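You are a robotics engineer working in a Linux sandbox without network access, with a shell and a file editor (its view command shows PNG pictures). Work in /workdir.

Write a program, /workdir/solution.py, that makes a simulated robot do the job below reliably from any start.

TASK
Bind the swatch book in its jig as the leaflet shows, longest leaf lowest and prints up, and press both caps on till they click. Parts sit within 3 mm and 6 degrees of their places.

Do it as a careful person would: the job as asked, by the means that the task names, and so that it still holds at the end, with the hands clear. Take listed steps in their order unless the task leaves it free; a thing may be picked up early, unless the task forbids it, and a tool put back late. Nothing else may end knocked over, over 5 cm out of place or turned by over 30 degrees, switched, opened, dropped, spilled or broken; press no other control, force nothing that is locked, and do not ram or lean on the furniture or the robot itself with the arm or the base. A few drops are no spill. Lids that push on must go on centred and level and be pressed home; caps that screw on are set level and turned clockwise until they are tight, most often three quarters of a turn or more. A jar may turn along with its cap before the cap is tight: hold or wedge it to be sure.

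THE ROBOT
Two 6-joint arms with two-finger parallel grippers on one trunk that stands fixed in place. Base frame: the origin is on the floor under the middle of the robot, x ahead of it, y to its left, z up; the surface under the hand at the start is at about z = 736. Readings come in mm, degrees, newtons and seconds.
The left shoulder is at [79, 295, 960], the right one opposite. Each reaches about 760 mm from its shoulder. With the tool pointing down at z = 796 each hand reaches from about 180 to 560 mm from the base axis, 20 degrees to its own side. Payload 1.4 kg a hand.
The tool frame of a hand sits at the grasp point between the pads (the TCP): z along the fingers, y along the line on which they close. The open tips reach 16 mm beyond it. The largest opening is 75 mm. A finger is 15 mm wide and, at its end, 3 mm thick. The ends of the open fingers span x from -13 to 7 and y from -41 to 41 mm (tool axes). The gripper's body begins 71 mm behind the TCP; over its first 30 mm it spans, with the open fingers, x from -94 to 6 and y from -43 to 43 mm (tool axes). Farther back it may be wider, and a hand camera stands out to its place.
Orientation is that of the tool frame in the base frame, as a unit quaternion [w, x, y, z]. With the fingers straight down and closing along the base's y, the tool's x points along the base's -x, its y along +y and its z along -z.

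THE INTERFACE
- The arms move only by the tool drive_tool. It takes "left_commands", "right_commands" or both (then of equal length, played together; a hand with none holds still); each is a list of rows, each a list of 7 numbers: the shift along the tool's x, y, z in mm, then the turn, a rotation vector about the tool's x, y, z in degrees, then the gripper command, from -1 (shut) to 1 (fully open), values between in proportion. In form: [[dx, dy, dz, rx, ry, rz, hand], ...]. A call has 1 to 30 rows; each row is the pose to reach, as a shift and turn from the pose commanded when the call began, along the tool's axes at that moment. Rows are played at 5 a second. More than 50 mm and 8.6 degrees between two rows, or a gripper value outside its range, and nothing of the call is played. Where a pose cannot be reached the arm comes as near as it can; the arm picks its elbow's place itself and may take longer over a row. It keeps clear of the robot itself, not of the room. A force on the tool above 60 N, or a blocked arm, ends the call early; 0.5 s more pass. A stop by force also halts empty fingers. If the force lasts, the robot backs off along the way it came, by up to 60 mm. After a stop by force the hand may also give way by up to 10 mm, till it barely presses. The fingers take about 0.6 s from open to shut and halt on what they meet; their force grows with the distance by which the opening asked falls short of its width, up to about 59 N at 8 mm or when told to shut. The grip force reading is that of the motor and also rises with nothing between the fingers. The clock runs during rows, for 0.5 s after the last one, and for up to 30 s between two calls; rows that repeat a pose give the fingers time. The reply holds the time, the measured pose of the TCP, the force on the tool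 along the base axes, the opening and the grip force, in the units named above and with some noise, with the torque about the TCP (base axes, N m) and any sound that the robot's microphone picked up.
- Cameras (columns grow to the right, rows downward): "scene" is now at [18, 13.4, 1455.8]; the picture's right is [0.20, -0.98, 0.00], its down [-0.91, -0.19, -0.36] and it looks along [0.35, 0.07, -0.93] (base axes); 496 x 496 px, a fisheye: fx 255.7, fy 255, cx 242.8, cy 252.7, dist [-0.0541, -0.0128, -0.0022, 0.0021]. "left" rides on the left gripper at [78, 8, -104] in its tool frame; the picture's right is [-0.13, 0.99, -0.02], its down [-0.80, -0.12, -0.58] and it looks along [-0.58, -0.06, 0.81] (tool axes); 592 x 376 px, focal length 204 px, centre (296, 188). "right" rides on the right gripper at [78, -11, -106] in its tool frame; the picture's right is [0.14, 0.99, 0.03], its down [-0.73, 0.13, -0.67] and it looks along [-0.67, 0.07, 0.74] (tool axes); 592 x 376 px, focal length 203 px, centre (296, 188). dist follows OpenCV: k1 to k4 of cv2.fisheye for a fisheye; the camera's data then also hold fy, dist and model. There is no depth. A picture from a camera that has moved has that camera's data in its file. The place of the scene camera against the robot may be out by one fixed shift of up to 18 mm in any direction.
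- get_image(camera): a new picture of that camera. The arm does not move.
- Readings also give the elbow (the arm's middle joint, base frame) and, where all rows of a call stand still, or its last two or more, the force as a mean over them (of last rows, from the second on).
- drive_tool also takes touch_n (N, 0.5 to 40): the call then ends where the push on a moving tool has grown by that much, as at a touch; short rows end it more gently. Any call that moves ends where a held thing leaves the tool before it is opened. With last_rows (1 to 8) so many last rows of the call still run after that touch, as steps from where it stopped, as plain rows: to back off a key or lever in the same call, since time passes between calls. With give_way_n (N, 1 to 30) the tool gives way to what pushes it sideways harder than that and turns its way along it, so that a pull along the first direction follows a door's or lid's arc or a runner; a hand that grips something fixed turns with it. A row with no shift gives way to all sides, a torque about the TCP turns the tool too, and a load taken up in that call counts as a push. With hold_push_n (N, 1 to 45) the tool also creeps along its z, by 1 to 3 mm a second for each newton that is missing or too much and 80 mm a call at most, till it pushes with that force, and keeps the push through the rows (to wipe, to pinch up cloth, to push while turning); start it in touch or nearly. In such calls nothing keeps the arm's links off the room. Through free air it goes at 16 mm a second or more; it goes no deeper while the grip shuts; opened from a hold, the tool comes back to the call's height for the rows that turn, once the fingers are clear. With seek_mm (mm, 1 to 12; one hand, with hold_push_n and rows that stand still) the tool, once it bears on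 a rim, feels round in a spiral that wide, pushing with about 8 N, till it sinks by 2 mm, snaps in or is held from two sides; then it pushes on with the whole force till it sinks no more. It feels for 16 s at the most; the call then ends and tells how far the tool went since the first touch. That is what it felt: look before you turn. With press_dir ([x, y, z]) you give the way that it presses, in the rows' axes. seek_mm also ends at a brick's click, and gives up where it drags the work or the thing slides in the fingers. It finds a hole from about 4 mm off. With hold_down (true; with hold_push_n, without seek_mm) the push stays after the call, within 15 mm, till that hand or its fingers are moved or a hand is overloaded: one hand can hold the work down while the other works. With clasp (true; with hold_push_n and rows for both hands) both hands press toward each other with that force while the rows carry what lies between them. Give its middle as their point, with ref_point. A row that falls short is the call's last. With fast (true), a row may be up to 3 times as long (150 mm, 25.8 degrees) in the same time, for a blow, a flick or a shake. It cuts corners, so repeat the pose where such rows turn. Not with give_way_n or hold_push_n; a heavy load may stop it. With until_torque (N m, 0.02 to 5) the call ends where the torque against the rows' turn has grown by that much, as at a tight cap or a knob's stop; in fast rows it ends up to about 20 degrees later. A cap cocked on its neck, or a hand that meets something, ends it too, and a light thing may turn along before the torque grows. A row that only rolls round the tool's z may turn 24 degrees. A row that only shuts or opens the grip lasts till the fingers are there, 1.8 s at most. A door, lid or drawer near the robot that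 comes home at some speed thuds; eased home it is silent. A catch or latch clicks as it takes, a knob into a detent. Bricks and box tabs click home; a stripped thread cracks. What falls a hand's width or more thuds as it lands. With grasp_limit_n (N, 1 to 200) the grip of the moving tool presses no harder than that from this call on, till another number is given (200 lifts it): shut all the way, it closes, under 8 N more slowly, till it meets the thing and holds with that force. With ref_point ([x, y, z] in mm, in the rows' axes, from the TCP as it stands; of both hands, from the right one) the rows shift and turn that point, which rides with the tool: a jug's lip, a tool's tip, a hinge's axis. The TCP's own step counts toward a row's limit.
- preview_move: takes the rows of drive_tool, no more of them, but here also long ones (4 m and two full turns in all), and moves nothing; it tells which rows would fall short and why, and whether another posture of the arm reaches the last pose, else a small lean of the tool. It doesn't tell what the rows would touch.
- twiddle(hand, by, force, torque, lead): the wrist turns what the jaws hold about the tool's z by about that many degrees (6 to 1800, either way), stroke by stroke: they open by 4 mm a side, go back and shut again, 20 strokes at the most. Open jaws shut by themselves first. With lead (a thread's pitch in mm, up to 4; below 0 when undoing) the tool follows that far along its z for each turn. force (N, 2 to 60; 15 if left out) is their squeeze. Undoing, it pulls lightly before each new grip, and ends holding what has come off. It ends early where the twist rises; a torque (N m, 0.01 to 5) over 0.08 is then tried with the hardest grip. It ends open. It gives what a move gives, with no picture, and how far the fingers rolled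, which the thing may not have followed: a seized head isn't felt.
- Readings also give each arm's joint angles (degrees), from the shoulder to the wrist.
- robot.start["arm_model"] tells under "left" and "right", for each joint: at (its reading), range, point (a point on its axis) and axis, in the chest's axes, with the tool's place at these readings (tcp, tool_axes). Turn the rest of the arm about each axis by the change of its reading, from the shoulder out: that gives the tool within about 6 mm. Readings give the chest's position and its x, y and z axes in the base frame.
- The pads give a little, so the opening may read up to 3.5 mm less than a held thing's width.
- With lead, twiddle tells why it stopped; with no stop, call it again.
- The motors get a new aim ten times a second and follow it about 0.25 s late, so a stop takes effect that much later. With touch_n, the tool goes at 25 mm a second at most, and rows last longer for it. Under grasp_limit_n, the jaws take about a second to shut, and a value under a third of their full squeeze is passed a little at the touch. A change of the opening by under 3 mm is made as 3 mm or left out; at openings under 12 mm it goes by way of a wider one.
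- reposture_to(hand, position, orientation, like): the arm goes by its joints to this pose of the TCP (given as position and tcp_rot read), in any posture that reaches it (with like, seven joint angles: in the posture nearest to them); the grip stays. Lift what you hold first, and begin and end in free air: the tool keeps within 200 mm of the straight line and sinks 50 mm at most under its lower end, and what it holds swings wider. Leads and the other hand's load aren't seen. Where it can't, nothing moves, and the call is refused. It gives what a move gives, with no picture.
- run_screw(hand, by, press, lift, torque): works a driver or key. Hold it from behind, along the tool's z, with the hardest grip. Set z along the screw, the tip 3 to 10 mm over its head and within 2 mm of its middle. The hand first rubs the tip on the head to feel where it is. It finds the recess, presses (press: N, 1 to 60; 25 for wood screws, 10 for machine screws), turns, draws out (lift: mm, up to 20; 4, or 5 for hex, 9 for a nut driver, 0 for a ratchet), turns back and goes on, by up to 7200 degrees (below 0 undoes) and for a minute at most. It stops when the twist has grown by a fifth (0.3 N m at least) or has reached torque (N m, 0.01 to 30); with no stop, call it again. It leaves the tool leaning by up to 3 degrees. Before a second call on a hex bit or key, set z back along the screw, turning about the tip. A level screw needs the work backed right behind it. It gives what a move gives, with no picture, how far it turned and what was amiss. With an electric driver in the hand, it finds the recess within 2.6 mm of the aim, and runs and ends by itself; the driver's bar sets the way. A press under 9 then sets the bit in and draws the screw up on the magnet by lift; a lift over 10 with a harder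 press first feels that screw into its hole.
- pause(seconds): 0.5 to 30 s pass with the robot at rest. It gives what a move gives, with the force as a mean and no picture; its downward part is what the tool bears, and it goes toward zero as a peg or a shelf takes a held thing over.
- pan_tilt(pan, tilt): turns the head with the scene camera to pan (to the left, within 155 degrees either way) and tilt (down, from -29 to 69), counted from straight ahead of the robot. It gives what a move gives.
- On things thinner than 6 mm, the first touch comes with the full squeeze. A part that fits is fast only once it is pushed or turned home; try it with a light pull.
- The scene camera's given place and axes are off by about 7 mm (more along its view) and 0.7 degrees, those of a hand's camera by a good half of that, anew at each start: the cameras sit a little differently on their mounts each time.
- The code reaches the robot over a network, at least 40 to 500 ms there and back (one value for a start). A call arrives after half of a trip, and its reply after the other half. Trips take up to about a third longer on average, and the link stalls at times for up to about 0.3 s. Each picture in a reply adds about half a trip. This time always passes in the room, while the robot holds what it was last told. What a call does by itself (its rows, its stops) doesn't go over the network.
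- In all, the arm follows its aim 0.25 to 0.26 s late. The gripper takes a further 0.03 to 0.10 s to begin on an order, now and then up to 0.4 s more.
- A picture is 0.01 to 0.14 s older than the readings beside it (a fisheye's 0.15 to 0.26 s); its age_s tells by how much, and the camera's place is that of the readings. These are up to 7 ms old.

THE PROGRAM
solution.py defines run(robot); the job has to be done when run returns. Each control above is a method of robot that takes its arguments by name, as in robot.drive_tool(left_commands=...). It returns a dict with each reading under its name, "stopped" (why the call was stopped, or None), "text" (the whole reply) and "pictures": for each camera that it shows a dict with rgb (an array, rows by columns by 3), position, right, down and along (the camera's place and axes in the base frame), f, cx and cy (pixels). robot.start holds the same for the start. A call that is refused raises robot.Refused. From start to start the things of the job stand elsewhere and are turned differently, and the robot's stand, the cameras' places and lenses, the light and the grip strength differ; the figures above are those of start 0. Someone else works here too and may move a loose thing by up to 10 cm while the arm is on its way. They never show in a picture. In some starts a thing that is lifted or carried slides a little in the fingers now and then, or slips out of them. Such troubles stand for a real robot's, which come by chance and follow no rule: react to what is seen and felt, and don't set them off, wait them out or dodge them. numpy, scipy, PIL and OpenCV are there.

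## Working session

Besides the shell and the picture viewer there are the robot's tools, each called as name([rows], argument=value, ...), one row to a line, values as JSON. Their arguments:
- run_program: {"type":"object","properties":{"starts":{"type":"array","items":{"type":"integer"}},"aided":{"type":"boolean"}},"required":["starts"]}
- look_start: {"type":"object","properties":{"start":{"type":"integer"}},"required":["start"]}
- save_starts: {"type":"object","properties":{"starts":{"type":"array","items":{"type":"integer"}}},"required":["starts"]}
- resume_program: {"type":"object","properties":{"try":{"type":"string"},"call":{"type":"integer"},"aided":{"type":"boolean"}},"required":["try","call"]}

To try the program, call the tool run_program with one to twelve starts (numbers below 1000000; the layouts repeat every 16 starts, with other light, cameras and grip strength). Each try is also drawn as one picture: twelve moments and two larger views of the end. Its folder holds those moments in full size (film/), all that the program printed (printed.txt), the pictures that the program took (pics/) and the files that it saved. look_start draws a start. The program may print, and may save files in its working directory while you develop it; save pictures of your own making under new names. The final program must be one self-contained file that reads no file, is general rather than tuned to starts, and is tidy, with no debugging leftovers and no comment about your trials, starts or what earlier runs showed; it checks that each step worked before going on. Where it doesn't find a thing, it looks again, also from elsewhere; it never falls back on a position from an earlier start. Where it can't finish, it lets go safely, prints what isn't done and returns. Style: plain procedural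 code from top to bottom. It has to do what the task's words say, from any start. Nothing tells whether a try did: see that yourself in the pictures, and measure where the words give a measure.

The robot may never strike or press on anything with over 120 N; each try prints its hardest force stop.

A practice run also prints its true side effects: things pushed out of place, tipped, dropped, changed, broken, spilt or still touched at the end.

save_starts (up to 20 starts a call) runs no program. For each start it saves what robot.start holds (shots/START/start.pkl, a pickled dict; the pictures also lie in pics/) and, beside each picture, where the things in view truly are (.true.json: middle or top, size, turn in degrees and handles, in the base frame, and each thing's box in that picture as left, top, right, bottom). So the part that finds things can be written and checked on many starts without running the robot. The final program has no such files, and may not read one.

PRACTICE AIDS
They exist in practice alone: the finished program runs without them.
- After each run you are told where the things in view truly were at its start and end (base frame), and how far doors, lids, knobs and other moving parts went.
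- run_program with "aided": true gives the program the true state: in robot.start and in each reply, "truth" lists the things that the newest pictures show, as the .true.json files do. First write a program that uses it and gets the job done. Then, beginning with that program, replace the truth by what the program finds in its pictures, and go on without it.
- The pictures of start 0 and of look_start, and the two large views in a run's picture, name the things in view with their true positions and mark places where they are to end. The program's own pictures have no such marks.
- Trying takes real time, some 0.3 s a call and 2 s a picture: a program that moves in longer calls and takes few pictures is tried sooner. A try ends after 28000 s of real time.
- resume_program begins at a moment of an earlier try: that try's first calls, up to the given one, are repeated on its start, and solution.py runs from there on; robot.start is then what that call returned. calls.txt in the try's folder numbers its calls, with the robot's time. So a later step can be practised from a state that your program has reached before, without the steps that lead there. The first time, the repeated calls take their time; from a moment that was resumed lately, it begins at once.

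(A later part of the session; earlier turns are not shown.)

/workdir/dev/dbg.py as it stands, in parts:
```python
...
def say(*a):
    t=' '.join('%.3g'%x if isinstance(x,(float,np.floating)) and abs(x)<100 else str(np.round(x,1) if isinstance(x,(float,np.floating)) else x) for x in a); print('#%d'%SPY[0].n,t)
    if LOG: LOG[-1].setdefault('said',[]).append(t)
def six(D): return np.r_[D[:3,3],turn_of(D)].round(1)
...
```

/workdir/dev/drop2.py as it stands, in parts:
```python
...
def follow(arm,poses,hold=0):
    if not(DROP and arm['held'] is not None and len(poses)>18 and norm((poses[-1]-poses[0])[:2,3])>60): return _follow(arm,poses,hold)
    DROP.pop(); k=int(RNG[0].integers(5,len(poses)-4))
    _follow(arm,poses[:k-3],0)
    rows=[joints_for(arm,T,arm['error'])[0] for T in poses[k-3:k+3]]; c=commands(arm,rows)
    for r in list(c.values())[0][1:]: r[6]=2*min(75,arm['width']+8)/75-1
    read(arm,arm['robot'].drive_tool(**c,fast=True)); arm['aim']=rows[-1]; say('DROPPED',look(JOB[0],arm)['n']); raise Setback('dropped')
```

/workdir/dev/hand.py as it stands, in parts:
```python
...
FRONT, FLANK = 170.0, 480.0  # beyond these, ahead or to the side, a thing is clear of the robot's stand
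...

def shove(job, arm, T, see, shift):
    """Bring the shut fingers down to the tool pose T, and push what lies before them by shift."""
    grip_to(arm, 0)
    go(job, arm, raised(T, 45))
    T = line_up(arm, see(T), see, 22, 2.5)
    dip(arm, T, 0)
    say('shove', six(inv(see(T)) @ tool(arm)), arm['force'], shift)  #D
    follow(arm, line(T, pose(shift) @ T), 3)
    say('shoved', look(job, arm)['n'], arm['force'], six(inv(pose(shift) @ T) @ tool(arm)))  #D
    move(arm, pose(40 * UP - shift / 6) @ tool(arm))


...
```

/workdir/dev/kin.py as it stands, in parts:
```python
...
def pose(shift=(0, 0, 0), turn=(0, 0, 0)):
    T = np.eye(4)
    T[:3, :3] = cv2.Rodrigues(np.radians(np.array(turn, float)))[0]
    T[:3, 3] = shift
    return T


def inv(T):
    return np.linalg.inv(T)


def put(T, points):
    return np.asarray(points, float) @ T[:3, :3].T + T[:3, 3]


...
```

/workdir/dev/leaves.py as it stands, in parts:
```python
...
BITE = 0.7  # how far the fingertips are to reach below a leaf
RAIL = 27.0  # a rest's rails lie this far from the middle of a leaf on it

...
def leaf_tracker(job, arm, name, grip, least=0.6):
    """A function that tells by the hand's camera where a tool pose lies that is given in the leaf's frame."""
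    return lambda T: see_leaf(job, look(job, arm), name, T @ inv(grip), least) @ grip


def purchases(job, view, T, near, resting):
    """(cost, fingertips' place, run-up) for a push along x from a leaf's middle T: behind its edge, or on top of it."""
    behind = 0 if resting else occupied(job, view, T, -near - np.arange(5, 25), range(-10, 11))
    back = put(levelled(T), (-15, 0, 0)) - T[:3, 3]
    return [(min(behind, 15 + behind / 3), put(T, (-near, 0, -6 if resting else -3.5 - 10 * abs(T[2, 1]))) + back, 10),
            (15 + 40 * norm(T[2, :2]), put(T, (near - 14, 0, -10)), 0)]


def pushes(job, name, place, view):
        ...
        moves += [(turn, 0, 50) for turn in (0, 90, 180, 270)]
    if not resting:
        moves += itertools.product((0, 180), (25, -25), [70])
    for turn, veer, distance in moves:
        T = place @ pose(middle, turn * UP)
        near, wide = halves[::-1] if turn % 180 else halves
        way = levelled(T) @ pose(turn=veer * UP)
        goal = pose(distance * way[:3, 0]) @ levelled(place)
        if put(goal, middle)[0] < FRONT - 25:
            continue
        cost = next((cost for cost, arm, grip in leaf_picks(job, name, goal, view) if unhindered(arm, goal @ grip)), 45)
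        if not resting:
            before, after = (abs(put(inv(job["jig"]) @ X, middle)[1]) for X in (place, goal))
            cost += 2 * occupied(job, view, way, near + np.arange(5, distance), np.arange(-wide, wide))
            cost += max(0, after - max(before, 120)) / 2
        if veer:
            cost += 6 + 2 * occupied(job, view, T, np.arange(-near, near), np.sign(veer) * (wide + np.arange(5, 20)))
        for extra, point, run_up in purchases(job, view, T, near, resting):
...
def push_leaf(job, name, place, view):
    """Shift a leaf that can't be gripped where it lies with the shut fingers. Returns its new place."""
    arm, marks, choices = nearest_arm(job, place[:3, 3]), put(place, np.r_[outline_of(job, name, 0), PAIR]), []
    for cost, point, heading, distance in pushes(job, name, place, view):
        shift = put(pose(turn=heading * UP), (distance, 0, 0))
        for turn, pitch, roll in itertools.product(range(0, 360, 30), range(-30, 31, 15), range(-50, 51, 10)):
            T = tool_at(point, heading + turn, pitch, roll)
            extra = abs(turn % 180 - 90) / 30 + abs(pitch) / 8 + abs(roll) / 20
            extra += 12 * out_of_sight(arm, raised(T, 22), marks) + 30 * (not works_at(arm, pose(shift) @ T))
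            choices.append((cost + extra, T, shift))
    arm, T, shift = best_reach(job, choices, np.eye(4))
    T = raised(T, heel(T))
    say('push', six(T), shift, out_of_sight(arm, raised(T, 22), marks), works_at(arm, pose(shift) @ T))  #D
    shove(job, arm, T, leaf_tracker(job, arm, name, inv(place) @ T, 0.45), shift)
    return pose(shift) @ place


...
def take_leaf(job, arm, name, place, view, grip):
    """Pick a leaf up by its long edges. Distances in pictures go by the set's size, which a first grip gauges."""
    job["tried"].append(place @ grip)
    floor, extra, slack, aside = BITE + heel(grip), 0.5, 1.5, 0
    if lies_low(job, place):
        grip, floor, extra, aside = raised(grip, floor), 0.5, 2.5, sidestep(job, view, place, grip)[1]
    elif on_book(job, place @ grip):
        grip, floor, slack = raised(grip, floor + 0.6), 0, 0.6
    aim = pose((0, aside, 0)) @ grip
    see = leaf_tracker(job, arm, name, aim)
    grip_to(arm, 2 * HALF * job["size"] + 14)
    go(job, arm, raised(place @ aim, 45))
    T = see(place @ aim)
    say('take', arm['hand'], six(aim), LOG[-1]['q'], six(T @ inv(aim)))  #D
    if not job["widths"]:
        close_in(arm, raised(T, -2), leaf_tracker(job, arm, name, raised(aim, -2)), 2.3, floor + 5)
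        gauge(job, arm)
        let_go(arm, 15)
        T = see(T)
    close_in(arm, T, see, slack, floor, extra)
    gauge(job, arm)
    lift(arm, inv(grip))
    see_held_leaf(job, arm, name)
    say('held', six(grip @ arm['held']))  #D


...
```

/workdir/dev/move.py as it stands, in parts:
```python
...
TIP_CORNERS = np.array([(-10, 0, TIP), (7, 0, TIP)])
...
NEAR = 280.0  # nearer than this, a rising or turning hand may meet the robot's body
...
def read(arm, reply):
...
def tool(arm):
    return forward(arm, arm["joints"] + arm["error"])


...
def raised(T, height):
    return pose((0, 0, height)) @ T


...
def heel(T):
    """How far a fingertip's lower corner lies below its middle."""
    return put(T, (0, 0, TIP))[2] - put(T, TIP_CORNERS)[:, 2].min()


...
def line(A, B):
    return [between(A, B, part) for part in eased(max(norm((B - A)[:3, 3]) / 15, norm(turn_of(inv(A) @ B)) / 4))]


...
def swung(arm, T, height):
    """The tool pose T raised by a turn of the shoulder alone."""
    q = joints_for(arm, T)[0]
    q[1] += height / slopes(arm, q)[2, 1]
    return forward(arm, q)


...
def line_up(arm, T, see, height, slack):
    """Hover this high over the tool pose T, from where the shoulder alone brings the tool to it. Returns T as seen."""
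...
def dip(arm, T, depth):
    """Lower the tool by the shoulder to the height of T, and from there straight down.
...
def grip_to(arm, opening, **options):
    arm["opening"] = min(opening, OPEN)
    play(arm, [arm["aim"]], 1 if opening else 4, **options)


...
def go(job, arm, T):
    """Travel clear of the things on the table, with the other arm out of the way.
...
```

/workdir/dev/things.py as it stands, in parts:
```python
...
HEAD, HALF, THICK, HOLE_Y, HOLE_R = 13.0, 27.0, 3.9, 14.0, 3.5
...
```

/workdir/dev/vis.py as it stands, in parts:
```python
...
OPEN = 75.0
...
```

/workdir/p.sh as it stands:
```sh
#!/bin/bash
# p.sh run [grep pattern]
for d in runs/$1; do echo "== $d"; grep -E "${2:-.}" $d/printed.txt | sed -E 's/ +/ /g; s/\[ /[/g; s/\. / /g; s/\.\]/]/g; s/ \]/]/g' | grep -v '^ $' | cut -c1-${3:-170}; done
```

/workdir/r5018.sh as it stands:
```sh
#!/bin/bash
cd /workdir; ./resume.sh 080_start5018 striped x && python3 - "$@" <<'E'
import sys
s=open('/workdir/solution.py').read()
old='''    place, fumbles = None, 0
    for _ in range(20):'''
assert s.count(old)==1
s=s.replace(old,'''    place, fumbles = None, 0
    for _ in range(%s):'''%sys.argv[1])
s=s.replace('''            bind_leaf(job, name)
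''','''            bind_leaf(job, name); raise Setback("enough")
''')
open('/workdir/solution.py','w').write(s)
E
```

View /workdir/pics/a.png

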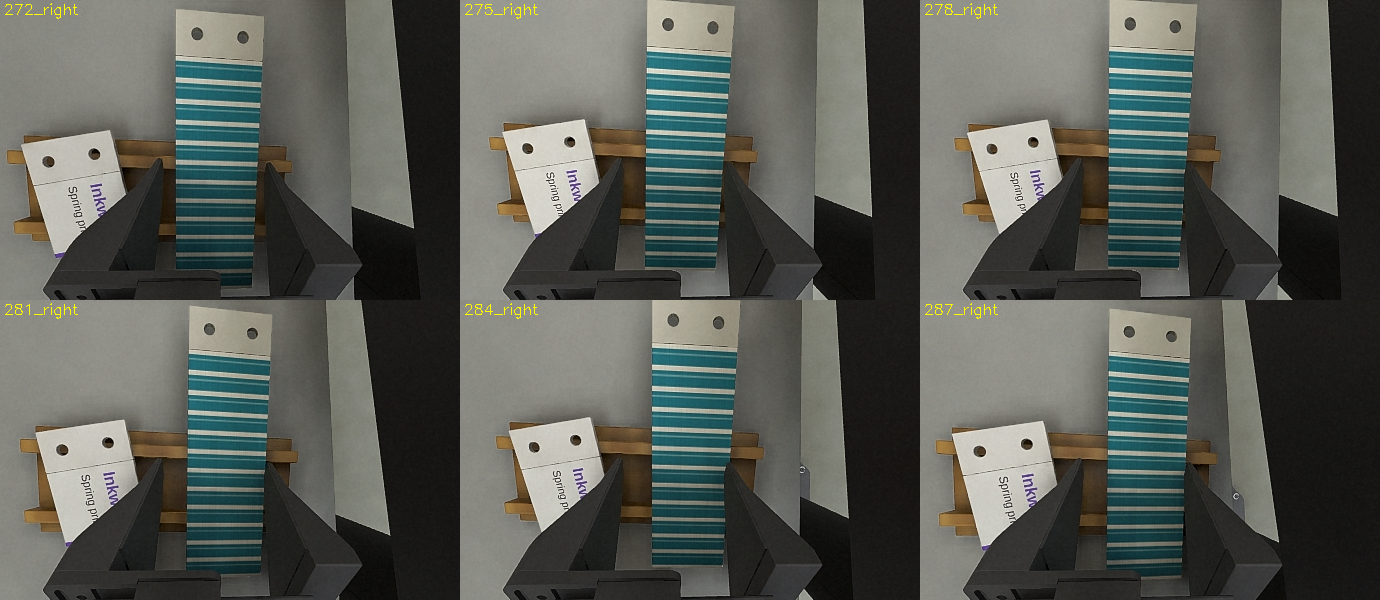

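```bash
cd /workdir && cat dev/caps.py
```

```text
# ---------------------------------------------------------------- the caps

CAP_GRIP = 6.0  # the fingertips' height above a cap's mouth
CAP_SLIDE = 7.0  # a cap slides this far onto its post before it has to be pressed


def post(job, which):
    """A post's tip, in the jig's frame."""
    return tips(job) @ pose(job["size"] * PAIR[which])


def cap_seat(job, which):
    """Where a cap sits on a post, in the jig's frame."""
    return raised(post(job, which), -job["size"] * CAP_SLIDE)


def by_first_cap(job, T, margin):
    return 0 not in job["bare"] and norm((T - job["jig"] @ post(job, 0))[:2, 3]) < margin


def hide_cap(view, T, body):
    hide(view["clear"], pixels(view, put(T, silhouette(T, body)[:, 0])))


def cap_guesses(job, last):
    if last is not None:
        yield last
    found = match(survey(job), CAP_BOXES, job["table"] + 8, (FRONT, 820), (-580, 580), [0], 2, 10)
    found = cheapest((doubt(job, T[:3, 3], 700) + 0.3 * by_first_cap(job, T, 40) - score, T)
                     for score, T in found if score > 0.25)[:5]
    say('scene caps', [(round(float(-cost), 2), T[:2, 3].round()) for cost, T in found])  #D
    yield from (T for _, T in found)


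def find_cap(job, last):
    """Pose of a loose cap, and the view that shows it. Notes the cap's tumble."""
    for guess in cap_guesses(job, last):
        arm = nearest_arm(job, guess[:3, 3])
        view = look_down(job, arm, guess[:3, 3], 180 + bearing(arm, guess[:3, 3]), 70, 10, 5)
        if by_first_cap(job, guess, 70):
            arm["jig"] = job["jig"]
            hide_cap(view, see_jig(job, arm, view)["jig"] @ cap_seat(job, 0), cap_body(job["size"], 0))
        place, job["tumble"], quality = spot_cap(view, job["size"], (*guess[:2, 3], job["table"]), 40)
        view["cap"] = inv(view["pose"]) @ place, job["size"], job["tumble"]  #D
        say('found cap', quality, six(place), job["tumble"], place[2, 3] - job["table"])  #D
        if quality > 0.7 and not by_first_cap(job, place, 10):
            return levelled(place), view
        job["searched"].append(guess[:3, 3])
    raise Setback("not found")


def cap_holds(arm, point, pitch):
    """The tool poses in reach that hold a cap standing at a point."""
    poses = [tool_at(point + CAP_GRIP * UP, heading, pitch) for heading in range(0, 360, 10)]
    return [T for T in poses if works_at(arm, T, 4)]


def obstruction(job, view, T):
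    """The cost of what stands in the way of a grip on a cap. A slant can bring the camera down low, too."""
    under_camera = occupied(job, view, T @ pose(TIP * UP), range(15, 170, 5), range(-30, 31, 10))
    return crowding(job, view, T, CAP_R) + under_camera * max(0, -T[2, 0] - 0.3)


def cap_spots(job):
    return bare_spots(job, oblong(-2 * CAP_R, 2 * CAP_R, 2 * CAP_R), [0])[:20]


def awkwardness(job, T, pitch):
    """The cost of setting a cap with the tool at T. The fingers' sloping backs must not come down on the first cap."""
    turn = heading_of(inv(job["jig"]) @ T)
    return abs(pitch - 15) / 5 + abs(turn - 60) / 90 + pitch * (0 not in job["bare"] and abs(turn + 90) < 70)


def plan_cap(job, which, place, view):
    """(arm, tool pose at the cap, tool pose where it is taken, whether that is the post or a spot for a new grip)."""
    tip, picks, binding = (job["jig"] @ post(job, which))[:3, 3], [], []
    for arm, pitch in itertools.product(job["arms"], range(-35, 31, 5)):
        holds = cheapest((obstruction(job, view, T) + strain(arm, T) / 2 + abs(joints_for(arm, T)[0][5]) / 100
                          + shunned(job, T), arm, pitch, T) for T in cap_holds(arm, place[:3, 3], pitch))
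        picks += first(1, (hold for hold in holds if strain(arm, hold[3]) < 7 and unhindered(arm, hold[3])))
        binding += cheapest((awkwardness(job, T, pitch) + strain(arm, T), arm, pitch, T)
                            for T in cap_holds(arm, tip, pitch) if pitch >= 0)[:1]
    ways = [(cost + more, arm, T, goal, True) for cost, arm, pitch, T in picks for more, other, same, goal in binding
            if other is arm and same == pitch]
    for best, binder, binding_pitch, _ in cheapest(binding)[:1]:
        if not picks or ways and cheapest(ways)[0][0] < best + 5:
            break
        for extra, spot in cap_spots(job):
            onward = sorted(strain(binder, T) for T in cap_holds(binder, spot[:3, 3], binding_pitch))[3:4]
            ways += [(best + 4 + cost + extra + more + abs(pitch - 5) / 5 + norm(turn_of(inv(T) @ goal)) / 90,
                      arm, T, goal, False)
                     for more in onward for cost, arm, pitch, T in picks for goal in cap_holds(arm, spot[:3, 3], pitch)]
    return next((way[1:] for way in cheapest(ways) if unhindered(way[1], way[3])), None)


def see_cap(job, view, guess, spread, reach=0):
    guess = onto_spots(view, inv(view["pose"]) @ guess, -soft(view, "purple"), [8 * UP], (4, 14), (reach, reach))[0]
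    seen, quality = fit_cap(view, cap_body(job["size"], job["tumble"]), guess, spread, (9, 5, 3))
    view["cap"] = seen, job["size"], job["tumble"]  #D
    view["q"] = quality  #D
    if quality < 0.12:
        say('cap quality', quality)  #D
        raise Setback("not where it was expected")
    return view["pose"] @ seen


def see_held_cap(job, arm):
    """A view in which the held cap is measured anew and then masked out."""
    view = look(job, arm)
    place = see_cap(job, view, tool(arm) @ arm["held"], (3, 1, 0.2, 0.5, 2, 0.01))
    arm["held"] = inv(tool(arm)) @ place
    hide_cap(view, inv(view["pose"]) @ place, cap_body(job["size"], job["tumble"]))
    return view


def cap_tracker(job, arm, place, T):
    """A function that tells by the hand's camera where the tool pose T lies, which goes with the cap at place."""
    def see(target):
        reach = max(14, 0.6 * above(arm, target))
        cap = see_cap(job, look(job, arm), target @ inv(T) @ place, (6, 6, 3, 0.01, 0.01, 0.01), reach)
        return pose((cap - place)[:3, 3]) @ T

    return see


def draw_in(job, place):
    """Draw a cap that is too far out nearer, with the shut fingers hooked behind it or at least laid on its top.

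    Returns its new place."""
    arm = nearest_arm(job, place[:3, 3])
    heading = bearing(arm, place[:3, 3])
    outward = put(pose(turn=(0, 0, heading)), (1, 0, 0))
    hooks = [(lean, 18, 10) for lean in range(30, 61, 5)] + [(65, beyond, 1) for beyond in range(18, -1, -2)]
    for lean, beyond, margin in hooks:
        point = place[:3, 3] + beyond * outward + (beyond / 3 - 3) * UP
        T = leaned(arm, tool_at(point, heading + 85) @ pose((4, 0, 0)), point, lean)
        if reaches(arm, T, margin) and reaches(arm, pose(-60 * outward) @ T):
            say('hook', lean, beyond, joints_for(arm, T, arm["error"]))  #D
            shove(job, arm, T, cap_tracker(job, arm, place, T), -55 * outward)
            return pose(-50 * outward) @ place
    raise Setback("out of reach")


def take_cap(job, arm, place, T):
    see = cap_tracker(job, arm, place, T)
    grip_to(arm, 2 * CAP_R * job["size"] + 16)
    job["tried"].append(T)
    go(job, arm, raised(T, 35))
    cap = pose((close_in(arm, see(T), see, 2.3, 0) @ inv(T) @ place)[:3, 3], (0, 0, heading_of(T)))
    pinch(arm, 2 * CAP_R * job["size"], 30)
    lift(arm, inv(tool(arm)) @ cap)
    see_held_cap(job, arm)
    say('held cap', six(arm['held']))  #D


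def right_cap(job, place, view):
    """Tip a cap that has fallen over by most of a quarter turn: set down, it falls the rest. Returns its new place.

    If the hand can't get at it at the slant that this takes, the cap only goes to a better spot."""
    choices = []
    for turn, pitch in itertools.product(range(0, 360, 10), range(-35, 36, 10)):
        toward_dome = np.cos(np.radians(turn)) if job["tumble"] == 90 else -np.sign(pitch)
        grip, tips_it = tool_at(CAP_GRIP * UP, turn, pitch), -pitch * toward_dome > 20
        cost = (35 - abs(pitch)) / 3 if tips_it else 12 + abs(pitch) / 5
        if abs(toward_dome) > 0.9:
            cost += 80 * (1 - abs(toward_dome)) + obstruction(job, view, place @ grip)
            choices.append((cost, grip, -35 * np.sign(pitch) if tips_it else pitch))
    arm, grip, pitch = best_reach(job, choices, place)
    goals = cheapest((cost + strain(arm, T) + obstruction(job, view, T) + norm(turn_of(inv(place @ grip) @ T)) / 90, T)
                     for cost, spot in cap_spots(job) for T in cap_holds(arm, spot[:3, 3], pitch))
    goal = next((T for _, T in goals if unhindered(arm, T)), place @ grip)
    say('righting', arm['hand'], job["tumble"], six(grip), pitch, six(goal))  #D
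    take_cap(job, arm, place, place @ grip)
    spot = goal @ arm["held"]
    put_down(job, arm, raised(spot, job["table"] - put(spot, cap_body(job["size"], job["tumble"]))[:, 2].min()))
    return pose(put(goal, TIP * UP))


def gauge_cap(job, arm, stand):
    """Stand the held cap on the book for a moment, which tells its distance from the camera better than its size."""
    arm["jig"] = job["jig"]
    go(job, arm, raised(arm["jig"] @ stand @ inv(arm["held"]), 25))
    see_jig(job, arm, see_held_cap(job, arm))
    move(arm, raised(arm["jig"] @ stand @ inv(arm["held"]), -8))
    normal, place = (see_jig(job, arm, see_held_cap(job, arm))["jig"] @ stand)[:3, 2:].T
    cap = inv(arm["mount"]) @ arm["held"]
    say('gauge', six(inv(arm["jig"] @ stand) @ tool(arm) @ arm["held"]), arm['force'])  #D
    cap[:3, 3] *= (normal @ place) / (normal @ cap[:3, 3])
    arm["held"] = arm["mount"] @ cap
    move(arm, raised(tool(arm), 25))


def set_cap(job, arm, which, goal):
    turn = UP * (heading_of(goal) - heading_of(job["jig"] @ tips(job)))
    gauge_cap(job, arm, seat(job, "title cover") @ pose((-32, 0, 0), turn))
    lead_on(job, arm, pose(job["size"] * PAIR[which] - 0.5 * UP, turn), lambda: see_held_cap(job, arm))
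    let_go(arm, 7)


def clicked(job):
    return job["heard"][-1:] in (["click"], ["snap"])


def sits_on_post(job, which):
    """Whether a cap sits on the post, if only cocked. Pressing it home may have shifted the book."""
    caps, reach = job["size"] * (PAIR[:which + 1] - PAIR[which] + 8 * UP), 25 * clicked(job)
    for view in views_of_posts(job):
        due, purple = view["jig"] @ cap_seat(job, which), soft(view, "purple")
        guess = onto_spots(view, due, -purple, caps, (4, 14), (reach, reach))[0]
        seen, quality = fit_cap(view, cap_body(job["size"], 0), guess, (4, 4, 2, 0.5, 0.5, 0.01), (12, 6, 3))
        view["cap"] = seen, job["size"]  #D
        say('on post', quality, six(inv(due) @ seen))  #D
        if quality > 0.6 and norm((seen - guess)[:3, 3]) < 8:
            shift_book(job, *(job["book"] + inv(view["jig"]) @ (seen - due))[:2, 3])
            return True
    return sample(purple, pixels(view, put(due, [ring(0, 0, CAP_SLIDE, 3)]))).mean() > 0.7


def bear_down(arm, start, force):
    """Bear straight down with the fingertips: each joint is commanded as far from start as its torque takes."""
    J = slopes(arm, arm["joints"] + arm["error"], point_of(arm))
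    play(arm, np.linspace(arm["aim"], start + np.degrees(np.degrees(-J[2]) * force / STIFFNESS), 4)[1:], 2)


def press_cap(job, which):
    """Press on top of the cap that sits on a post with the shut fingertips, harder and harder till it clicks."""
    top = job["size"] * CAP_TOP * UP
    choices = [(abs(roll) / 2 + abs(turn - 60) / 60, tool_at(top, turn, 0, roll) @ pose((1.5, 0, 0)))
               for turn, roll in itertools.product(range(-180, 180, 10), range(-20, 21, 5))]
    arm, touch = best_reach(job, choices, job["jig"] @ cap_seat(job, which))
    grip_to(arm, 0)
    visit_jig(job, arm, raised(job["jig"] @ cap_seat(job, which) @ touch, 25))
    place = levelled(arm["jig"] @ cap_seat(job, which))
    see = cap_tracker(job, arm, place, place @ touch)
    T = line_up(arm, place @ touch, see, HOVER, 0.7)
    dip(arm, T, 1)
    say(' touch', six(inv(see(T)) @ tool(arm)), arm['force'], arm['hand'], six(T))  #D
    start = arm["joints"]
    try:
        for force in 8, 14, 20, 26, 32, 38, 48, 58, 70:
            bear_down(arm, start, force)
            say(' press', force, arm['force'], six(inv(T) @ tool(arm)))  #D
            if clicked(job) or arm["force"][2] > 52:
                break
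        say(' pressed', six(inv(see(raised(T, above(arm, T)))) @ tool(arm)))  #D
        bear_down(arm, start, 0)
    finally:
        move(arm, raised(tool(arm), 40))


def cap_post(job, which):
    """Step by step: right a cap, draw it in or pass it on as needed, set it on the post, press it, and see it there."""
    job.update(tried=[], searched=[], jostled=False)
    job["heard"].clear()
    place = None
    for _ in range(18):
        try:
            place, target = free_hands(job, place), job["jig"] @ post(job, which)
            if place is not None and norm((place - target)[:2, 3]) < 30 and sits_on_post(job, which):
                if clicked(job):
                    job["bare"].remove(which)
                    return
                press_cap(job, which)
                continue
            find_book(job)
            place, view = find_cap(job, place)
            plan = plan_cap(job, which, place, view)
            if plan is None or job["tumble"]:
                place = draw_in(job, place) if plan is None else right_cap(job, place, view)
                continue
            arm, T, goal, binds = plan
            say('plan', arm['hand'], six(T), six(goal), binds)  #D
            take_cap(job, arm, place, T)
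            if binds:
                place = target
                set_cap(job, arm, which, goal)
            else:
                place = pose(put(goal, (0, 0, TIP)) - CAP_GRIP * UP, (0, 0, heading_of(goal)))
                put_down(job, arm, place)
        except Setback as setback:
            say('SETBACK', setback)  #D
            print(f"cap: {setback}")
    raise Setback("a cap could not be pressed on")
```

```bash
cd /workdir && grep -h "^#[0-9]* shove" runs/0[5-7]*/printed.txt | sed -E 's/ +/ /g' | cut -c1-150 | tail -40; cat dev/vt.py | head -30
```

```text
#46 shove [ -2.1 -4.2 -13.9 -0.5 -3.4 -0.4] [-7.4, -6.8, 8.7] [-49.96 2.03 0. ]
#48 shoved 48 [7.6, 6.8, -2.7] [ 4.3 -2. 1.2 0.6 1.1 -0.2]
#67 shove [ -0.9 -5.7 -14.7 3. 1.5 -0.1] [-7.6, -6.0, 8.9] [-50. -0.44 0. ]
#69 shoved 69 [6.8, 5.9, -2.8] [ 2.4 0.1 0.9 -0.2 0.6 -0.2]
#85 shove [-0.7 -1.2 -1.1 -1.9 -0.2 -0.5] [-2.2, -3.2, 2.5] [-59.97 -1.82 0. ]
#87 shoved 87 [7.3, 5.4, -2.9] [ 1.7 2.9 1.7 -0.4 0.2 -0.3]
#102 shove [-1. -2.5 -9.9 -0.2 -0.9 -0.1] [-3.6, -4.1, 7.8] [-49.99 -1.02 0. ]
#104 shoved 104 [6.9, 5.1, -3.1] [ 3.1 -8. -1.2 1.7 0.8 -0. ]
#120 shove [ 1. -2. -2.4 -0.8 1.6 -0.4] [-1.3, -2.2, 3.3] [-36.22 71.33 0. ]
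#122 shoved 122 [-9.4, -9.0, 2.6] [20. -9.4 1.3 2. 4.3 -0.6]
#57 shove [-0.9 4.6 0.9 0.1 -0.1 -0.1] [-3.0, -0.2, 3.0] [51. 3.7 0. ]
#59 shoved 59 [-15.6, -0.2, 6.5] [-0.2 12.6 -2.2 -1.9 0.1 -0. ]
#83 shove [-1.6 9.7 1.8 0.1 0.1 -0.4] [-5.3, -0.2, 4.8] [-54.89 -3.48 -0. ]
#85 shoved 85 [12.3, 0.2, -5.9] [-1.6 9.9 0.2 -1.3 0.1 0.4]
#104 shove [ 0.6 -0.6 1.3 0.4 -0.2 -0.1] [1.1, -0.8, 2.8] [57.83 4.41 0. ]
#106 shoved 106 [-16.3, -0.7, 6.5] [ 1.3 9.3 -1.9 -1.2 0. 0. ]
#125 shove [ 0.5 13.1 -3.4 -1. -0.2 0.1] [2.4, -0.5, 3.4] [-54.85 -4.11 -0. ]
#127 shoved 127 [12.9, 0.5, -6.5] [-1.9 12.9 0.2 -2.2 0.2 0.1]
#147 shove [-0.5 2.5 0.2 0.7 -0.3 -0.1] [-3.7, 0.1, 4.4] [57.78 5.08 0. ]
#149 shoved 149 [-17.7, -1.7, 7.1] [-0. 2.7 -1.7 -0.3 -0.1 0.1]
#166 shove [-1. 5.5 0.1 -0.2 -0.2 0.2] [-8.2, -0.6, 6.2] [18.93 1.6 0. ]
#168 shoved 168 [-17.3, -0.1, 5.9] [ 3.4 5.6 -1.5 -0.7 0.2 -0. ]
#59 shove [-1. 7.5 1.2 0.4 0.5 0.1] [-1.5, -0.4, 4.2] [56.19 3.13 0. ]
#61 shoved 61 [-16.4, -0.4, 6.2] [-1. 0.9 -1.9 -0.3 -0. -0.1]
#95 shove [-0.7 17.1 -2.1 -1.9 -0.6 -0.4] [-5.8, 0.4, 4.5] [-54.94 -2.62 -0. ]
#97 shoved 97 [11.9, 0.0, -5.9] [-0. 1.9 0.9 -0.5 0. 0.1]
#126 shove [-2.3 -1.3 0.5 0.2 -0.2 -0.2] [0.3, -0.4, 3.4] [57.86 4.05 0. ]
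#128 shoved 128 [-12.1, -0.7, 5.2] [-0.8 2.5 -1. -0.4 -0.1 -0.2]
#146 shove [-0.9 0.6 0.1 0.3 0.1 -0.2] [-3.5, -0.2, 4.6] [42.41 2.61 0. ]
#148 shoved 148 [-16.1, -0.6, 6.0] [-1.1 3.2 -1.5 -0.4 -0.3 0.2]
#197 shove [ 0.4 12.6 -3.4 -0.4 1.5 1.9] [-5.4, -0.7, 4.3] [-54.9 -3.34 -0. ]
#199 shoved 199 [13.1, 0.1, -6.7] [-3.9 -3.8 1. 0.1 0.1 -0.5]
#312 shove [-0.2 2.5 -0.4 -0.1 -1.1 -0. ] [-4.2, -1.3, 2.0] [-39.74 -4.58 0. ]
#314 shoved 314 [10.3, 3.1, -3.5] [ 0.4 2.3 2. -0.3 0.2 -0.1]
#97 shove [ -2.3 -5.7 -13.1 1.3 -2.4 0.1] [-6.5, 4.8, 7.4] [-49.98 1.39 0. ]
#99 shoved 99 [9.1, -3.5, 0.0] [-5.3 -4.1 -6.1 1.3 -0.6 -0.3]
#118 shove [-0.1 -0.2 -0.8 0.2 0.4 0.3] [-1.1, -1.1, 2.7] [-23.1 76.59 0. ]
#120 shoved 120 [-5.9, -8.2, 1.8] [ 2. -1.3 0.6 0.5 0.1 -0.1]
#139 shove [ 1.5 2.5 1.2 0.7 -0.4 0.8] [-2.7, 1.6, 1.4] [13.72 58.41 0. ]
#141 shoved 141 [8.6, -7.1, -3.2] [ 2.2 -1.4 1.4 0.1 0.4 -0. ]
from kin import *
from tools import *
exec(open('/workdir/dev/vis.py').read())
exec(open('/workdir/dev/things.py').read())
from vis0 import draw,RUNS,scale_of,table_of
MO=pickle.load(open('/workdir/dev/mounts.pkl','rb'))
def mkview(d,e):
    v=dict(e['pic']); h=e['cam']
    if h=='scene': v['pose']=camera_pose(v); v['clear']=np.ones(v['rgb'].shape[:2],np.float32)
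    else: v['pose']=e['read'][h]@MO[d,h]; v['clear']=beside_gripper(v,MO[d,h],e['r'][h+'_grip_width'])
    v['clear'][[0,1,-2,-1]]=0; v['clear'][:,[0,1,-2,-1]]=0
    v['colour']=(v['rgb']/table_colour(v,740)).astype(np.float32); return v
exec(open('/workdir/dev/move.py').read())
def mkv(e):
    v=dict(e); v['rgb']=cv2.imdecode(e['rgb'],1)
    v['clear']=beside_gripper(v,e['mount'],e['width']) if 'mount' in e else np.ones(v['rgb'].shape[:2],np.float32); return balanced(v,e['table'])
def dots(v,P,box,k=3,col=(0,255,0),r=16):
    "zoomed crop box=(cx,cy,w,h) with camera-frame points P"
    o=(int(np.clip(box[0]-box[2]/2,0,v['rgb'].shape[1]-box[2])),int(np.clip(box[1]-box[3]/2,0,v['rgb'].shape[0]-box[3]))); im=zoom(v['rgb'],(*o,o[0]+box[2],o[1]+box[3]),k)
    for p in pixels(v,np.reshape(P,(-1,3))): cv2.circle(im,tuple((((p-o+.5)*k-.5)*16).astype(int).tolist()),r,col,-1,cv2.LINE_AA,4)
    return im
ER=pickle.load(open('/workdir/dev/errors.pkl','rb'))
def mkcal(d,e,D):
    v=mkview(d,e); h=e['cam']; a=D['arms'][h]; v['pose']=pose(-ER[d][:3])@forward(a,joints_for(a,e['read'][h])[0]+ER[d,h])@MO[d,h]; return v
```

```bash
cd /workdir && python3 - <<'E'
def rep(p,old,new):
    s=open(p).read(); assert s.count(old)==1,(p,old); open(p,'w').write(s.replace(old,new))
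rep('dev/hand.py','''def shove(job, arm, T, see, shift):
    """Bring the shut fingers down to the tool pose T, and push what lies before them by shift."""
    grip_to(arm, 0)
    go(job, arm, raised(T, 45))
    T = line_up(arm, see(T), see, 22, 2.5)
    dip(arm, T, 0)
    say('shove', six(inv(see(T)) @ tool(arm)), arm['force'], shift)  #D
    follow(arm, line(T, pose(shift) @ T), 3)
''','''def shove(job, arm, T, see, shift, depth=0):
    """Bring the shut fingers to the tool pose T and straight down by depth, and push what they meet by shift."""
    grip_to(arm, 0)
    go(job, arm, raised(T, 45 - depth))
    T = line_up(arm, see(T), see, 22 - depth, 2.5)
    dip(arm, T, depth)
    say('shove', six(inv(see(T)) @ tool(arm)), arm['force'], shift)  #D
    T = raised(T, -depth)
    follow(arm, line(T, pose(shift) @ T), 3)
''')
rep('dev/leaves.py','''    T = raised(T, heel(T))
''','''    T = raised(T, heel(T) + PRESS)
''')
rep('dev/leaves.py','''inv(place) @ T, 0.45), shift)''','''inv(place) @ T, 0.45), shift, PRESS)''')
rep('dev/leaves.py','''put(T, (near - 14, 0, -10)), 0)]''','''put(T, (near - 14, 0, -PRESS)), 0)]''')
rep('dev/leaves.py','''RAIL = 27.0  #''','''PRESS = 10.0  # fingertips that drag a leaf by its top are sent this far below it
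RAIL = 27.0  #''')
rep('dev/leaves.py','''        if put(goal, middle)[0] < FRONT - 25:
''','''        if put(goal, middle)[0] < (min(T[0, 3], NEAR - 30) if resting else FRONT - 25):
''')
rep('dev/leaves.py','''    """Pick a leaf up by its long edges. Distances in pictures go by the set's size, which a first grip gauges."""
    job["tried"].append(place @ grip)
    floor, extra, slack, aside = BITE + heel(grip), 0.5, 1.5, 0
''','''    """Pick a leaf up by its long edges. Distances in pictures go by the set's size, which a first grip gauges.

    The fingers drift sideways as the shoulder lowers them past a leaf on its rest, and need room for that."""
    job["tried"].append(place @ grip)
    floor, extra, slack, aside, drift = BITE + heel(grip), 0.5, 1.5, 0, 0
''')
rep('dev/leaves.py','''    aim = pose((0, aside, 0)) @ grip
    see = leaf_tracker(job, arm, name, aim)
    grip_to(arm, 2 * HALF * job["size"] + 14)
''','''    else:
        drift = (inv(place) @ swung(arm, place @ grip, floor + THICK) - grip)[1, 3]
        aside = -drift / 3
    aim = pose((0, aside, 0)) @ grip
    see = leaf_tracker(job, arm, name, aim)
    grip_to(arm, 2 * HALF * job["size"] + 14 + abs(drift))
''')
E
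./r5018.sh 6
```

```text
['86']
```

resume_program(try="079_start5018", call=258, aided=true)

```text
start 5018: the program ran to its end; ended at 853 s after 407 calls; force stops 0; side effects: none; picture: runs/082_start5018/film.png
truly, at the start (base frame, mm): floral swatch leaf middle [404.0, 260.0, 763.0], turned -105.0 degrees; striped swatch leaf middle [267.0, -261.0, 760.0], turned 75.0 degrees; spotted swatch leaf middle [489.0, 237.0, 763.0], turned -105.0 degrees; zigzag swatch leaf middle [315.0, 298.0, 763.0], turned -115.0 degrees; title cover middle [357.0, -260.0, 760.0], turned 86.0 degrees; post cap middle [446.0, -360.0, 747.0], turned -155.0 degrees; post cap middle [528.0, -385.0, 747.0], turned 172.0 degrees; short leaf rest middle [312.0, -248.0, 749.0], turned -106.0 degrees; back cover middle [386.0, -25.0, 763.0], turned -96.0 degrees; long leaf rest middle [404.0, 260.0, 750.0], turned -105.0 degrees; leaflet middle [683.0, 15.0, 878.0], turned -104.0 degrees
truly, at the end (base frame, mm): floral swatch leaf middle [386.0, -23.0, 753.0], turned -97.0 degrees; striped swatch leaf middle [388.0, -6.0, 757.0], turned -96.0 degrees; spotted swatch leaf middle [489.0, 237.0, 763.0], turned -105.0 degrees; zigzag swatch leaf middle [315.0, 298.0, 763.0], turned -115.0 degrees; title cover middle [308.0, -305.0, 760.0], turned 90.0 degrees; post cap middle [446.0, -360.0, 747.0], turned -155.0 degrees; post cap middle [528.0, -385.0, 747.0], turned 172.0 degrees; short leaf rest middle [262.0, -295.0, 749.0], turned -102.0 degrees; long leaf rest middle [404.0, 260.0, 750.0], turned -105.0 degrees
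```

```bash
cd /workdir && ./p.sh '082_start5018' . 150 | head -70
```

```text
== runs/082_start5018
#0 CHECKPOINT striped leaf
#10 scene striped leaf [(1.39, array([208., -372])), (1.09, array([252., -188])), (0.84, array([200., -397])), (0.82, array([257., -163])), (0.62, arr
#18 found striped leaf 0.965 [203.5 -374 763.3 -1.8 -0.7 -102.9]
#72 pushes 90 0 30 3.2 0 0
#72 pushes 90 0 30 3.2 16.2 0
#229 push [235.2 -300 776.5 -64.4 -163.6 14.3] [29.24 -6.73 0] 0 True
#236 hover [-11.6 5 -13.2 -2.8 -3.2 0.5] taps 0 elbow 142
#238 shove [-1.4 -1.5 0.7 1.3 -0.5 0.2] [-0.9, -2.0, 19.0] [29.24 -6.73 0]
#240 shoved 240 [-5.8, 1.9, 10.0] [16.5 -15.4 -6.1 3.3 4 -1.4]
#249 found striped leaf 0.976 [210 -376.5 763.5 -1.9 -0.8 -102.2]
#330 spots 93
#340 take right [-81.2 -0.6 6.6 170.6 1.6 22.5] 0.96 [210.4 -375 762.5 -1.7 -0.2 -102.2]
#343 hover [-5.7 -11.7 -16.4 4.5 -3 0.6] taps 0 elbow 141
#345 high 7.61 [9 -7.5 -6.8 3.8 4.2 0.9] 3.26 0.5
#349 hover [-7.5 -10.8 -15.6 4 -3.2 0.6] taps 1 elbow 141
#351 high -0.664 [-0.2 0.9 0.9 -0.2 0.4 0] 3.26 2
#352 width 53 54.1
#354 held [-0.4 0.4 1 -0 0.3 -0.6]
#357 REGAIN right False [0.45 1.06 0.55 -1.82 0.79 0.71]
#366 found striped leaf 1 [245.6 -5.2 744.2 1 -1.1 98.4]
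#376 take left [-42.7 0 13.3 179.3 0 15.7] 0.888 [244.8 -7.1 748.9 0 -0.3 98.1]
#381 hover [-5.6 0.3 -15.2 -0.8 -1.8 0.3] taps 2 elbow 67
#382 hover [-5 1.9 -15.5 -1.5 -1.6 -0.2] taps 0 elbow 66
#384 high 1.15 [0.4 -1 -1.1 -1.6 -0 -0.1] 0.5 2.5
#385 width 53.2 54.1
#387 held [-0.6 0.1 -0.5 -0 0.1 0]
#390 tips [95.15 -0.89] 0.772 False
#394 hover [-0.6 -2.2 7.1 -1.1 0.3 0.1] taps 1 elbow 63
#396 entered [0.7 -0 -6.9 -0.7 -0.1 0.1]
#398 down 3.12
#398 hover [-0.2 -1 -0 -0.4 0.2 -0.2] taps 0 elbow 64
#402 bound striped leaf 0.855 [-0.1 -0.2 2.6 0.5 -2.1 0.1] 1
#402 tips [95.23 -1.24] 0.682 True
Stopped: enough Not in place: spotted leaf, zigzag leaf, title cover, a cap, a cap.
```

```bash
cd /workdir && python3 - <<'E'
def rep(p,old,new):
    s=open(p).read(); assert s.count(old)==1,(p,old); open(p,'w').write(s.replace(old,new))
rep('dev/leaves.py','''        drift = (inv(place) @ swung(arm, place @ grip, floor + THICK) - grip)[1, 3]
        aside = -drift / 3
''','''        lowest = put(grip, TIP_CORNERS)[:, 2].min() - OPEN / 2 * abs(grip[2, 1])
        drift = (inv(place) @ swung(arm, place @ grip, -lowest) - grip)[1, 3]
        aside = -drift / 2
''')
rep('dev/leaves.py','''put(T, (near - 14, 0, -PRESS)), 0)]''','''put(T, (near - 14, 0, -PRESS)), 10 * resting)]''')
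E
./r5018.sh 6
```

```text
['86']
```

resume_program(try="079_start5018", call=258, aided=true)

```text
start 5018: the program ran to its end; ended at 1184 s after 870 calls; force stops 0; side effects: none; picture: runs/083_start5018/film.png
truly, at the start (base frame, mm): floral swatch leaf middle [404.0, 260.0, 763.0], turned -105.0 degrees; striped swatch leaf middle [267.0, -261.0, 760.0], turned 75.0 degrees; spotted swatch leaf middle [489.0, 237.0, 763.0], turned -105.0 degrees; zigzag swatch leaf middle [315.0, 298.0, 763.0], turned -115.0 degrees; title cover middle [357.0, -260.0, 760.0], turned 86.0 degrees; post cap middle [446.0, -360.0, 747.0], turned -155.0 degrees; post cap middle [528.0, -385.0, 747.0], turned 172.0 degrees; short leaf rest middle [312.0, -248.0, 749.0], turned -106.0 degrees; back cover middle [386.0, -25.0, 763.0], turned -96.0 degrees; long leaf rest middle [404.0, 260.0, 750.0], turned -105.0 degrees; leaflet middle [683.0, 15.0, 878.0], turned -104.0 degrees
truly, at the end (base frame, mm): floral swatch leaf middle [386.0, -24.0, 753.0], turned -97.0 degrees; striped swatch leaf middle [389.0, -6.0, 757.0], turned -96.0 degrees; spotted swatch leaf middle [489.0, 237.0, 763.0], turned -105.0 degrees; zigzag swatch leaf middle [315.0, 298.0, 763.0], turned -115.0 degrees; title cover middle [342.0, -300.0, 760.0], turned 91.0 degrees; post cap middle [446.0, -360.0, 747.0], turned -155.0 degrees; post cap middle [528.0, -385.0, 747.0], turned 172.0 degrees; short leaf rest middle [298.0, -291.0, 749.0], turned -101.0 degrees; long leaf rest middle [404.0, 260.0, 750.0], turned -105.0 degrees
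```

resume_program(try="079_start5018", call=1034, aided=true)

```text
start 5018: the program ran to its end; ended at 1723 s after 1027 calls; force stops 0; side effects: none; picture: runs/084_start5018/film.png
truly, at the start (base frame, mm): floral swatch leaf middle [404.0, 260.0, 763.0], turned -105.0 degrees; striped swatch leaf middle [267.0, -261.0, 760.0], turned 75.0 degrees; spotted swatch leaf middle [489.0, 237.0, 763.0], turned -105.0 degrees; zigzag swatch leaf middle [315.0, 298.0, 763.0], turned -115.0 degrees; title cover middle [357.0, -260.0, 760.0], turned 86.0 degrees; post cap middle [446.0, -360.0, 747.0], turned -155.0 degrees; post cap middle [528.0, -385.0, 747.0], turned 172.0 degrees; short leaf rest middle [312.0, -248.0, 749.0], turned -106.0 degrees; back cover middle [386.0, -25.0, 763.0], turned -96.0 degrees; long leaf rest middle [404.0, 260.0, 750.0], turned -105.0 degrees; leaflet middle [683.0, 15.0, 878.0], turned -104.0 degrees
truly, at the end (base frame, mm): floral swatch leaf middle [386.0, -24.0, 753.0], turned -96.0 degrees; striped swatch leaf middle [208.0, -318.0, 756.0], turned 84.0 degrees; spotted swatch leaf middle [489.0, 237.0, 763.0], turned -105.0 degrees; zigzag swatch leaf middle [315.0, 298.0, 763.0], turned -115.0 degrees; title cover middle [323.0, -289.0, 760.0], turned 88.0 degrees; post cap middle [446.0, -360.0, 747.0], turned -155.0 degrees; post cap middle [528.0, -385.0, 747.0], turned 172.0 degrees; short leaf rest middle [278.0, -278.0, 749.0], turned -104.0 degrees; long leaf rest middle [404.0, 260.0, 750.0], turned -105.0 degrees
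```

```bash
cd /workdir && ./p.sh '083_start5018' . 150 | head -22; ./p.sh '084_start5018' . 150 | head -50
```

```text
== runs/083_start5018
#0 CHECKPOINT striped leaf
#10 scene striped leaf [(1.38, array([205., -372])), (1.09, array([252., -188])), (0.84, array([200., -397])), (0.83, array([257., -163])), (0.61, arr
#18 found striped leaf 0.988 [203.3 -373.9 763.8 -1.9 -0.8 -103]
#72 pushes 90 0 30 3.2 0 0
#72 pushes 90 0 30 3.2 16.3 0
#229 push [235 -300 776.8 -64.4 -163.5 14.3] [38.97 -9 0] 0 True
#236 hover [-8.9 4.8 -11.8 -1.3 -1.7 0.5] taps 0 elbow 142
#238 shove [-0.4 -0 -0.6 2.8 0.2 0.2] [-1.2, -3.1, 20.7] [38.97 -9 0]
#240 shoved 240 [-5.6, 0.9, 12.3] [18.6 -15.2 -7.6 2.9 4.7 -1.4]
#249 found striped leaf 0.965 [218.3 -378.8 763.6 -1.9 -1 -102.2]
#380 spots 92
#390 take right [-83.8 -4.5 9.6 175.7 0 39] 0.986 [218.9 -376.1 763.1 -1.5 -0.4 -102.1]
#394 hover [-5.6 -11.9 -17 3.6 -4.3 1.6] taps 1 elbow 140
#396 high 2.23 [-2.1 -3.5 -3.4 -0.6 0.6 0.3] 4.93 0.5
#400 hover [-6 -12.5 -16.5 3.5 -4.7 1.6] taps 1 elbow 142
#401 REPLY ["right hand out of reach, approached as far as the arm can: row 6 (row 6: the arm would meet the robot's body; short by 4.0 mm and 1.0 deg
#401 SETBACK the arm fell short
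striped leaf: the arm fell short
#408 found striped leaf 1 [208.9 -385.3 764 -1.9 -1.2 -101]
#454 pushes 90 0 30 3.2 0 0
#454 pushes 90 0 30 3.2 16.4 1
== runs/084_start5018
#0 CHECKPOINT striped leaf
#10 scene striped leaf [(1.06, array([214., -372])), (0.9, array([217., -184])), (0.69, array([217., -159])), (0.69, array([214., -397])), (0.57, arra
#21 found striped leaf 0.941 [183.1 -372.6 764.4 -2.2 -0.8 -93.8]
#97 pushes 90 0 30 45 0 0
#97 pushes 90 0 30 45 16.5 0
#209 push [205.8 -296.9 779.2 -49.1 -155.1 7.4] [39.91 -2.65 0] 0 True
#216 hover [-11.9 4 -16 -2.6 -4.8 -0] taps 0 elbow 139
#218 shove [11.1 -14.7 -14 -5.6 -2.9 -7.8] [0.8, -1.1, 10.7] [39.91 -2.65 0]
#220 shoved 220 [-6.6, -1.7, 7.0] [17.1 -8.5 -2.3 1.4 4.3 -0.3]
#229 found striped leaf 0.983 [203.7 -370 748.4 7.7 6.3 -95]
#270 pushes 90 0 30 90.8 2.26 0
#270 pushes 90 0 30 90.8 21.2 0
#277 pushes 270 0 30 62 34.2 0
#277 pushes 270 0 30 62 21.2 1
#302 pushes 0 0 50 45 0 0
#302 pushes 0 0 50 45 21.2 0
#305 pushes 90 0 50 52.5 2.26 0
#305 pushes 90 0 50 52.5 21.2 0
#308 pushes 180 0 50 50 0 0
#308 pushes 180 0 50 50 21.2 0
#309 pushes 270 0 50 74 34.2 0
#309 pushes 270 0 50 74 21.2 1
#350 pushes 0 25 70 95.5 0 0
#350 pushes 0 25 70 95.5 21.2 0
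#365 pushes 0 -25 70 65.4 0 0
#365 pushes 0 -25 70 65.4 21.2 0
#388 pushes 180 25 70 73.6 0 0
#388 pushes 180 25 70 73.6 21.2 0
#391 pushes 180 -25 70 60.7 0 0
#391 pushes 180 -25 70 60.7 21.2 0
#396 push [223.1 -185.4 795.3 -51.8 -163.6 28.8] [-5.39 -59.76 0] 0 True
#403 hover [-3.3 5.2 -12.4 -3.3 -1.1 0.3] taps 0 elbow 130
#405 shove [1.9 2 10.6 -0.3 0.4 -0.3] [0.5, -0.7, 2.5] [-5.39 -59.76 0]
#407 shoved 407 [3.6, 3.5, -2.9] [-1 -0.2 -1 -0.5 -0.2 0.3]
#415 REPLY ["right hand out of reach, approached as far as the arm can: row 22 (row 22: the arm would meet the robot's body; short by 9.0 mm and 0.0 d
#415 SETBACK the arm fell short
striped leaf: the arm fell short
#432 found striped leaf 0.941 [199.5 -381.1 747.5 6.8 5.6 -96.1]
#485 pushes 90 0 30 83.9 4.35e-05 0
#485 pushes 90 0 30 83.9 20.4 0
#491 pushes 270 0 30 61.4 34.3 0
#491 pushes 270 0 30 61.4 20.4 1
#517 pushes 0 0 50 45 6 0
#517 pushes 0 0 50 45 20.4 0
#520 pushes 90 0 50 30 4.35e-05 0
#520 pushes 90 0 50 30 20.4 0
#520 pushes 180 0 50 57.2 0 0
#520 pushes 180 0 50 57.2 20.4 0
#521 pushes 270 0 50 72.7 34.3 0
```

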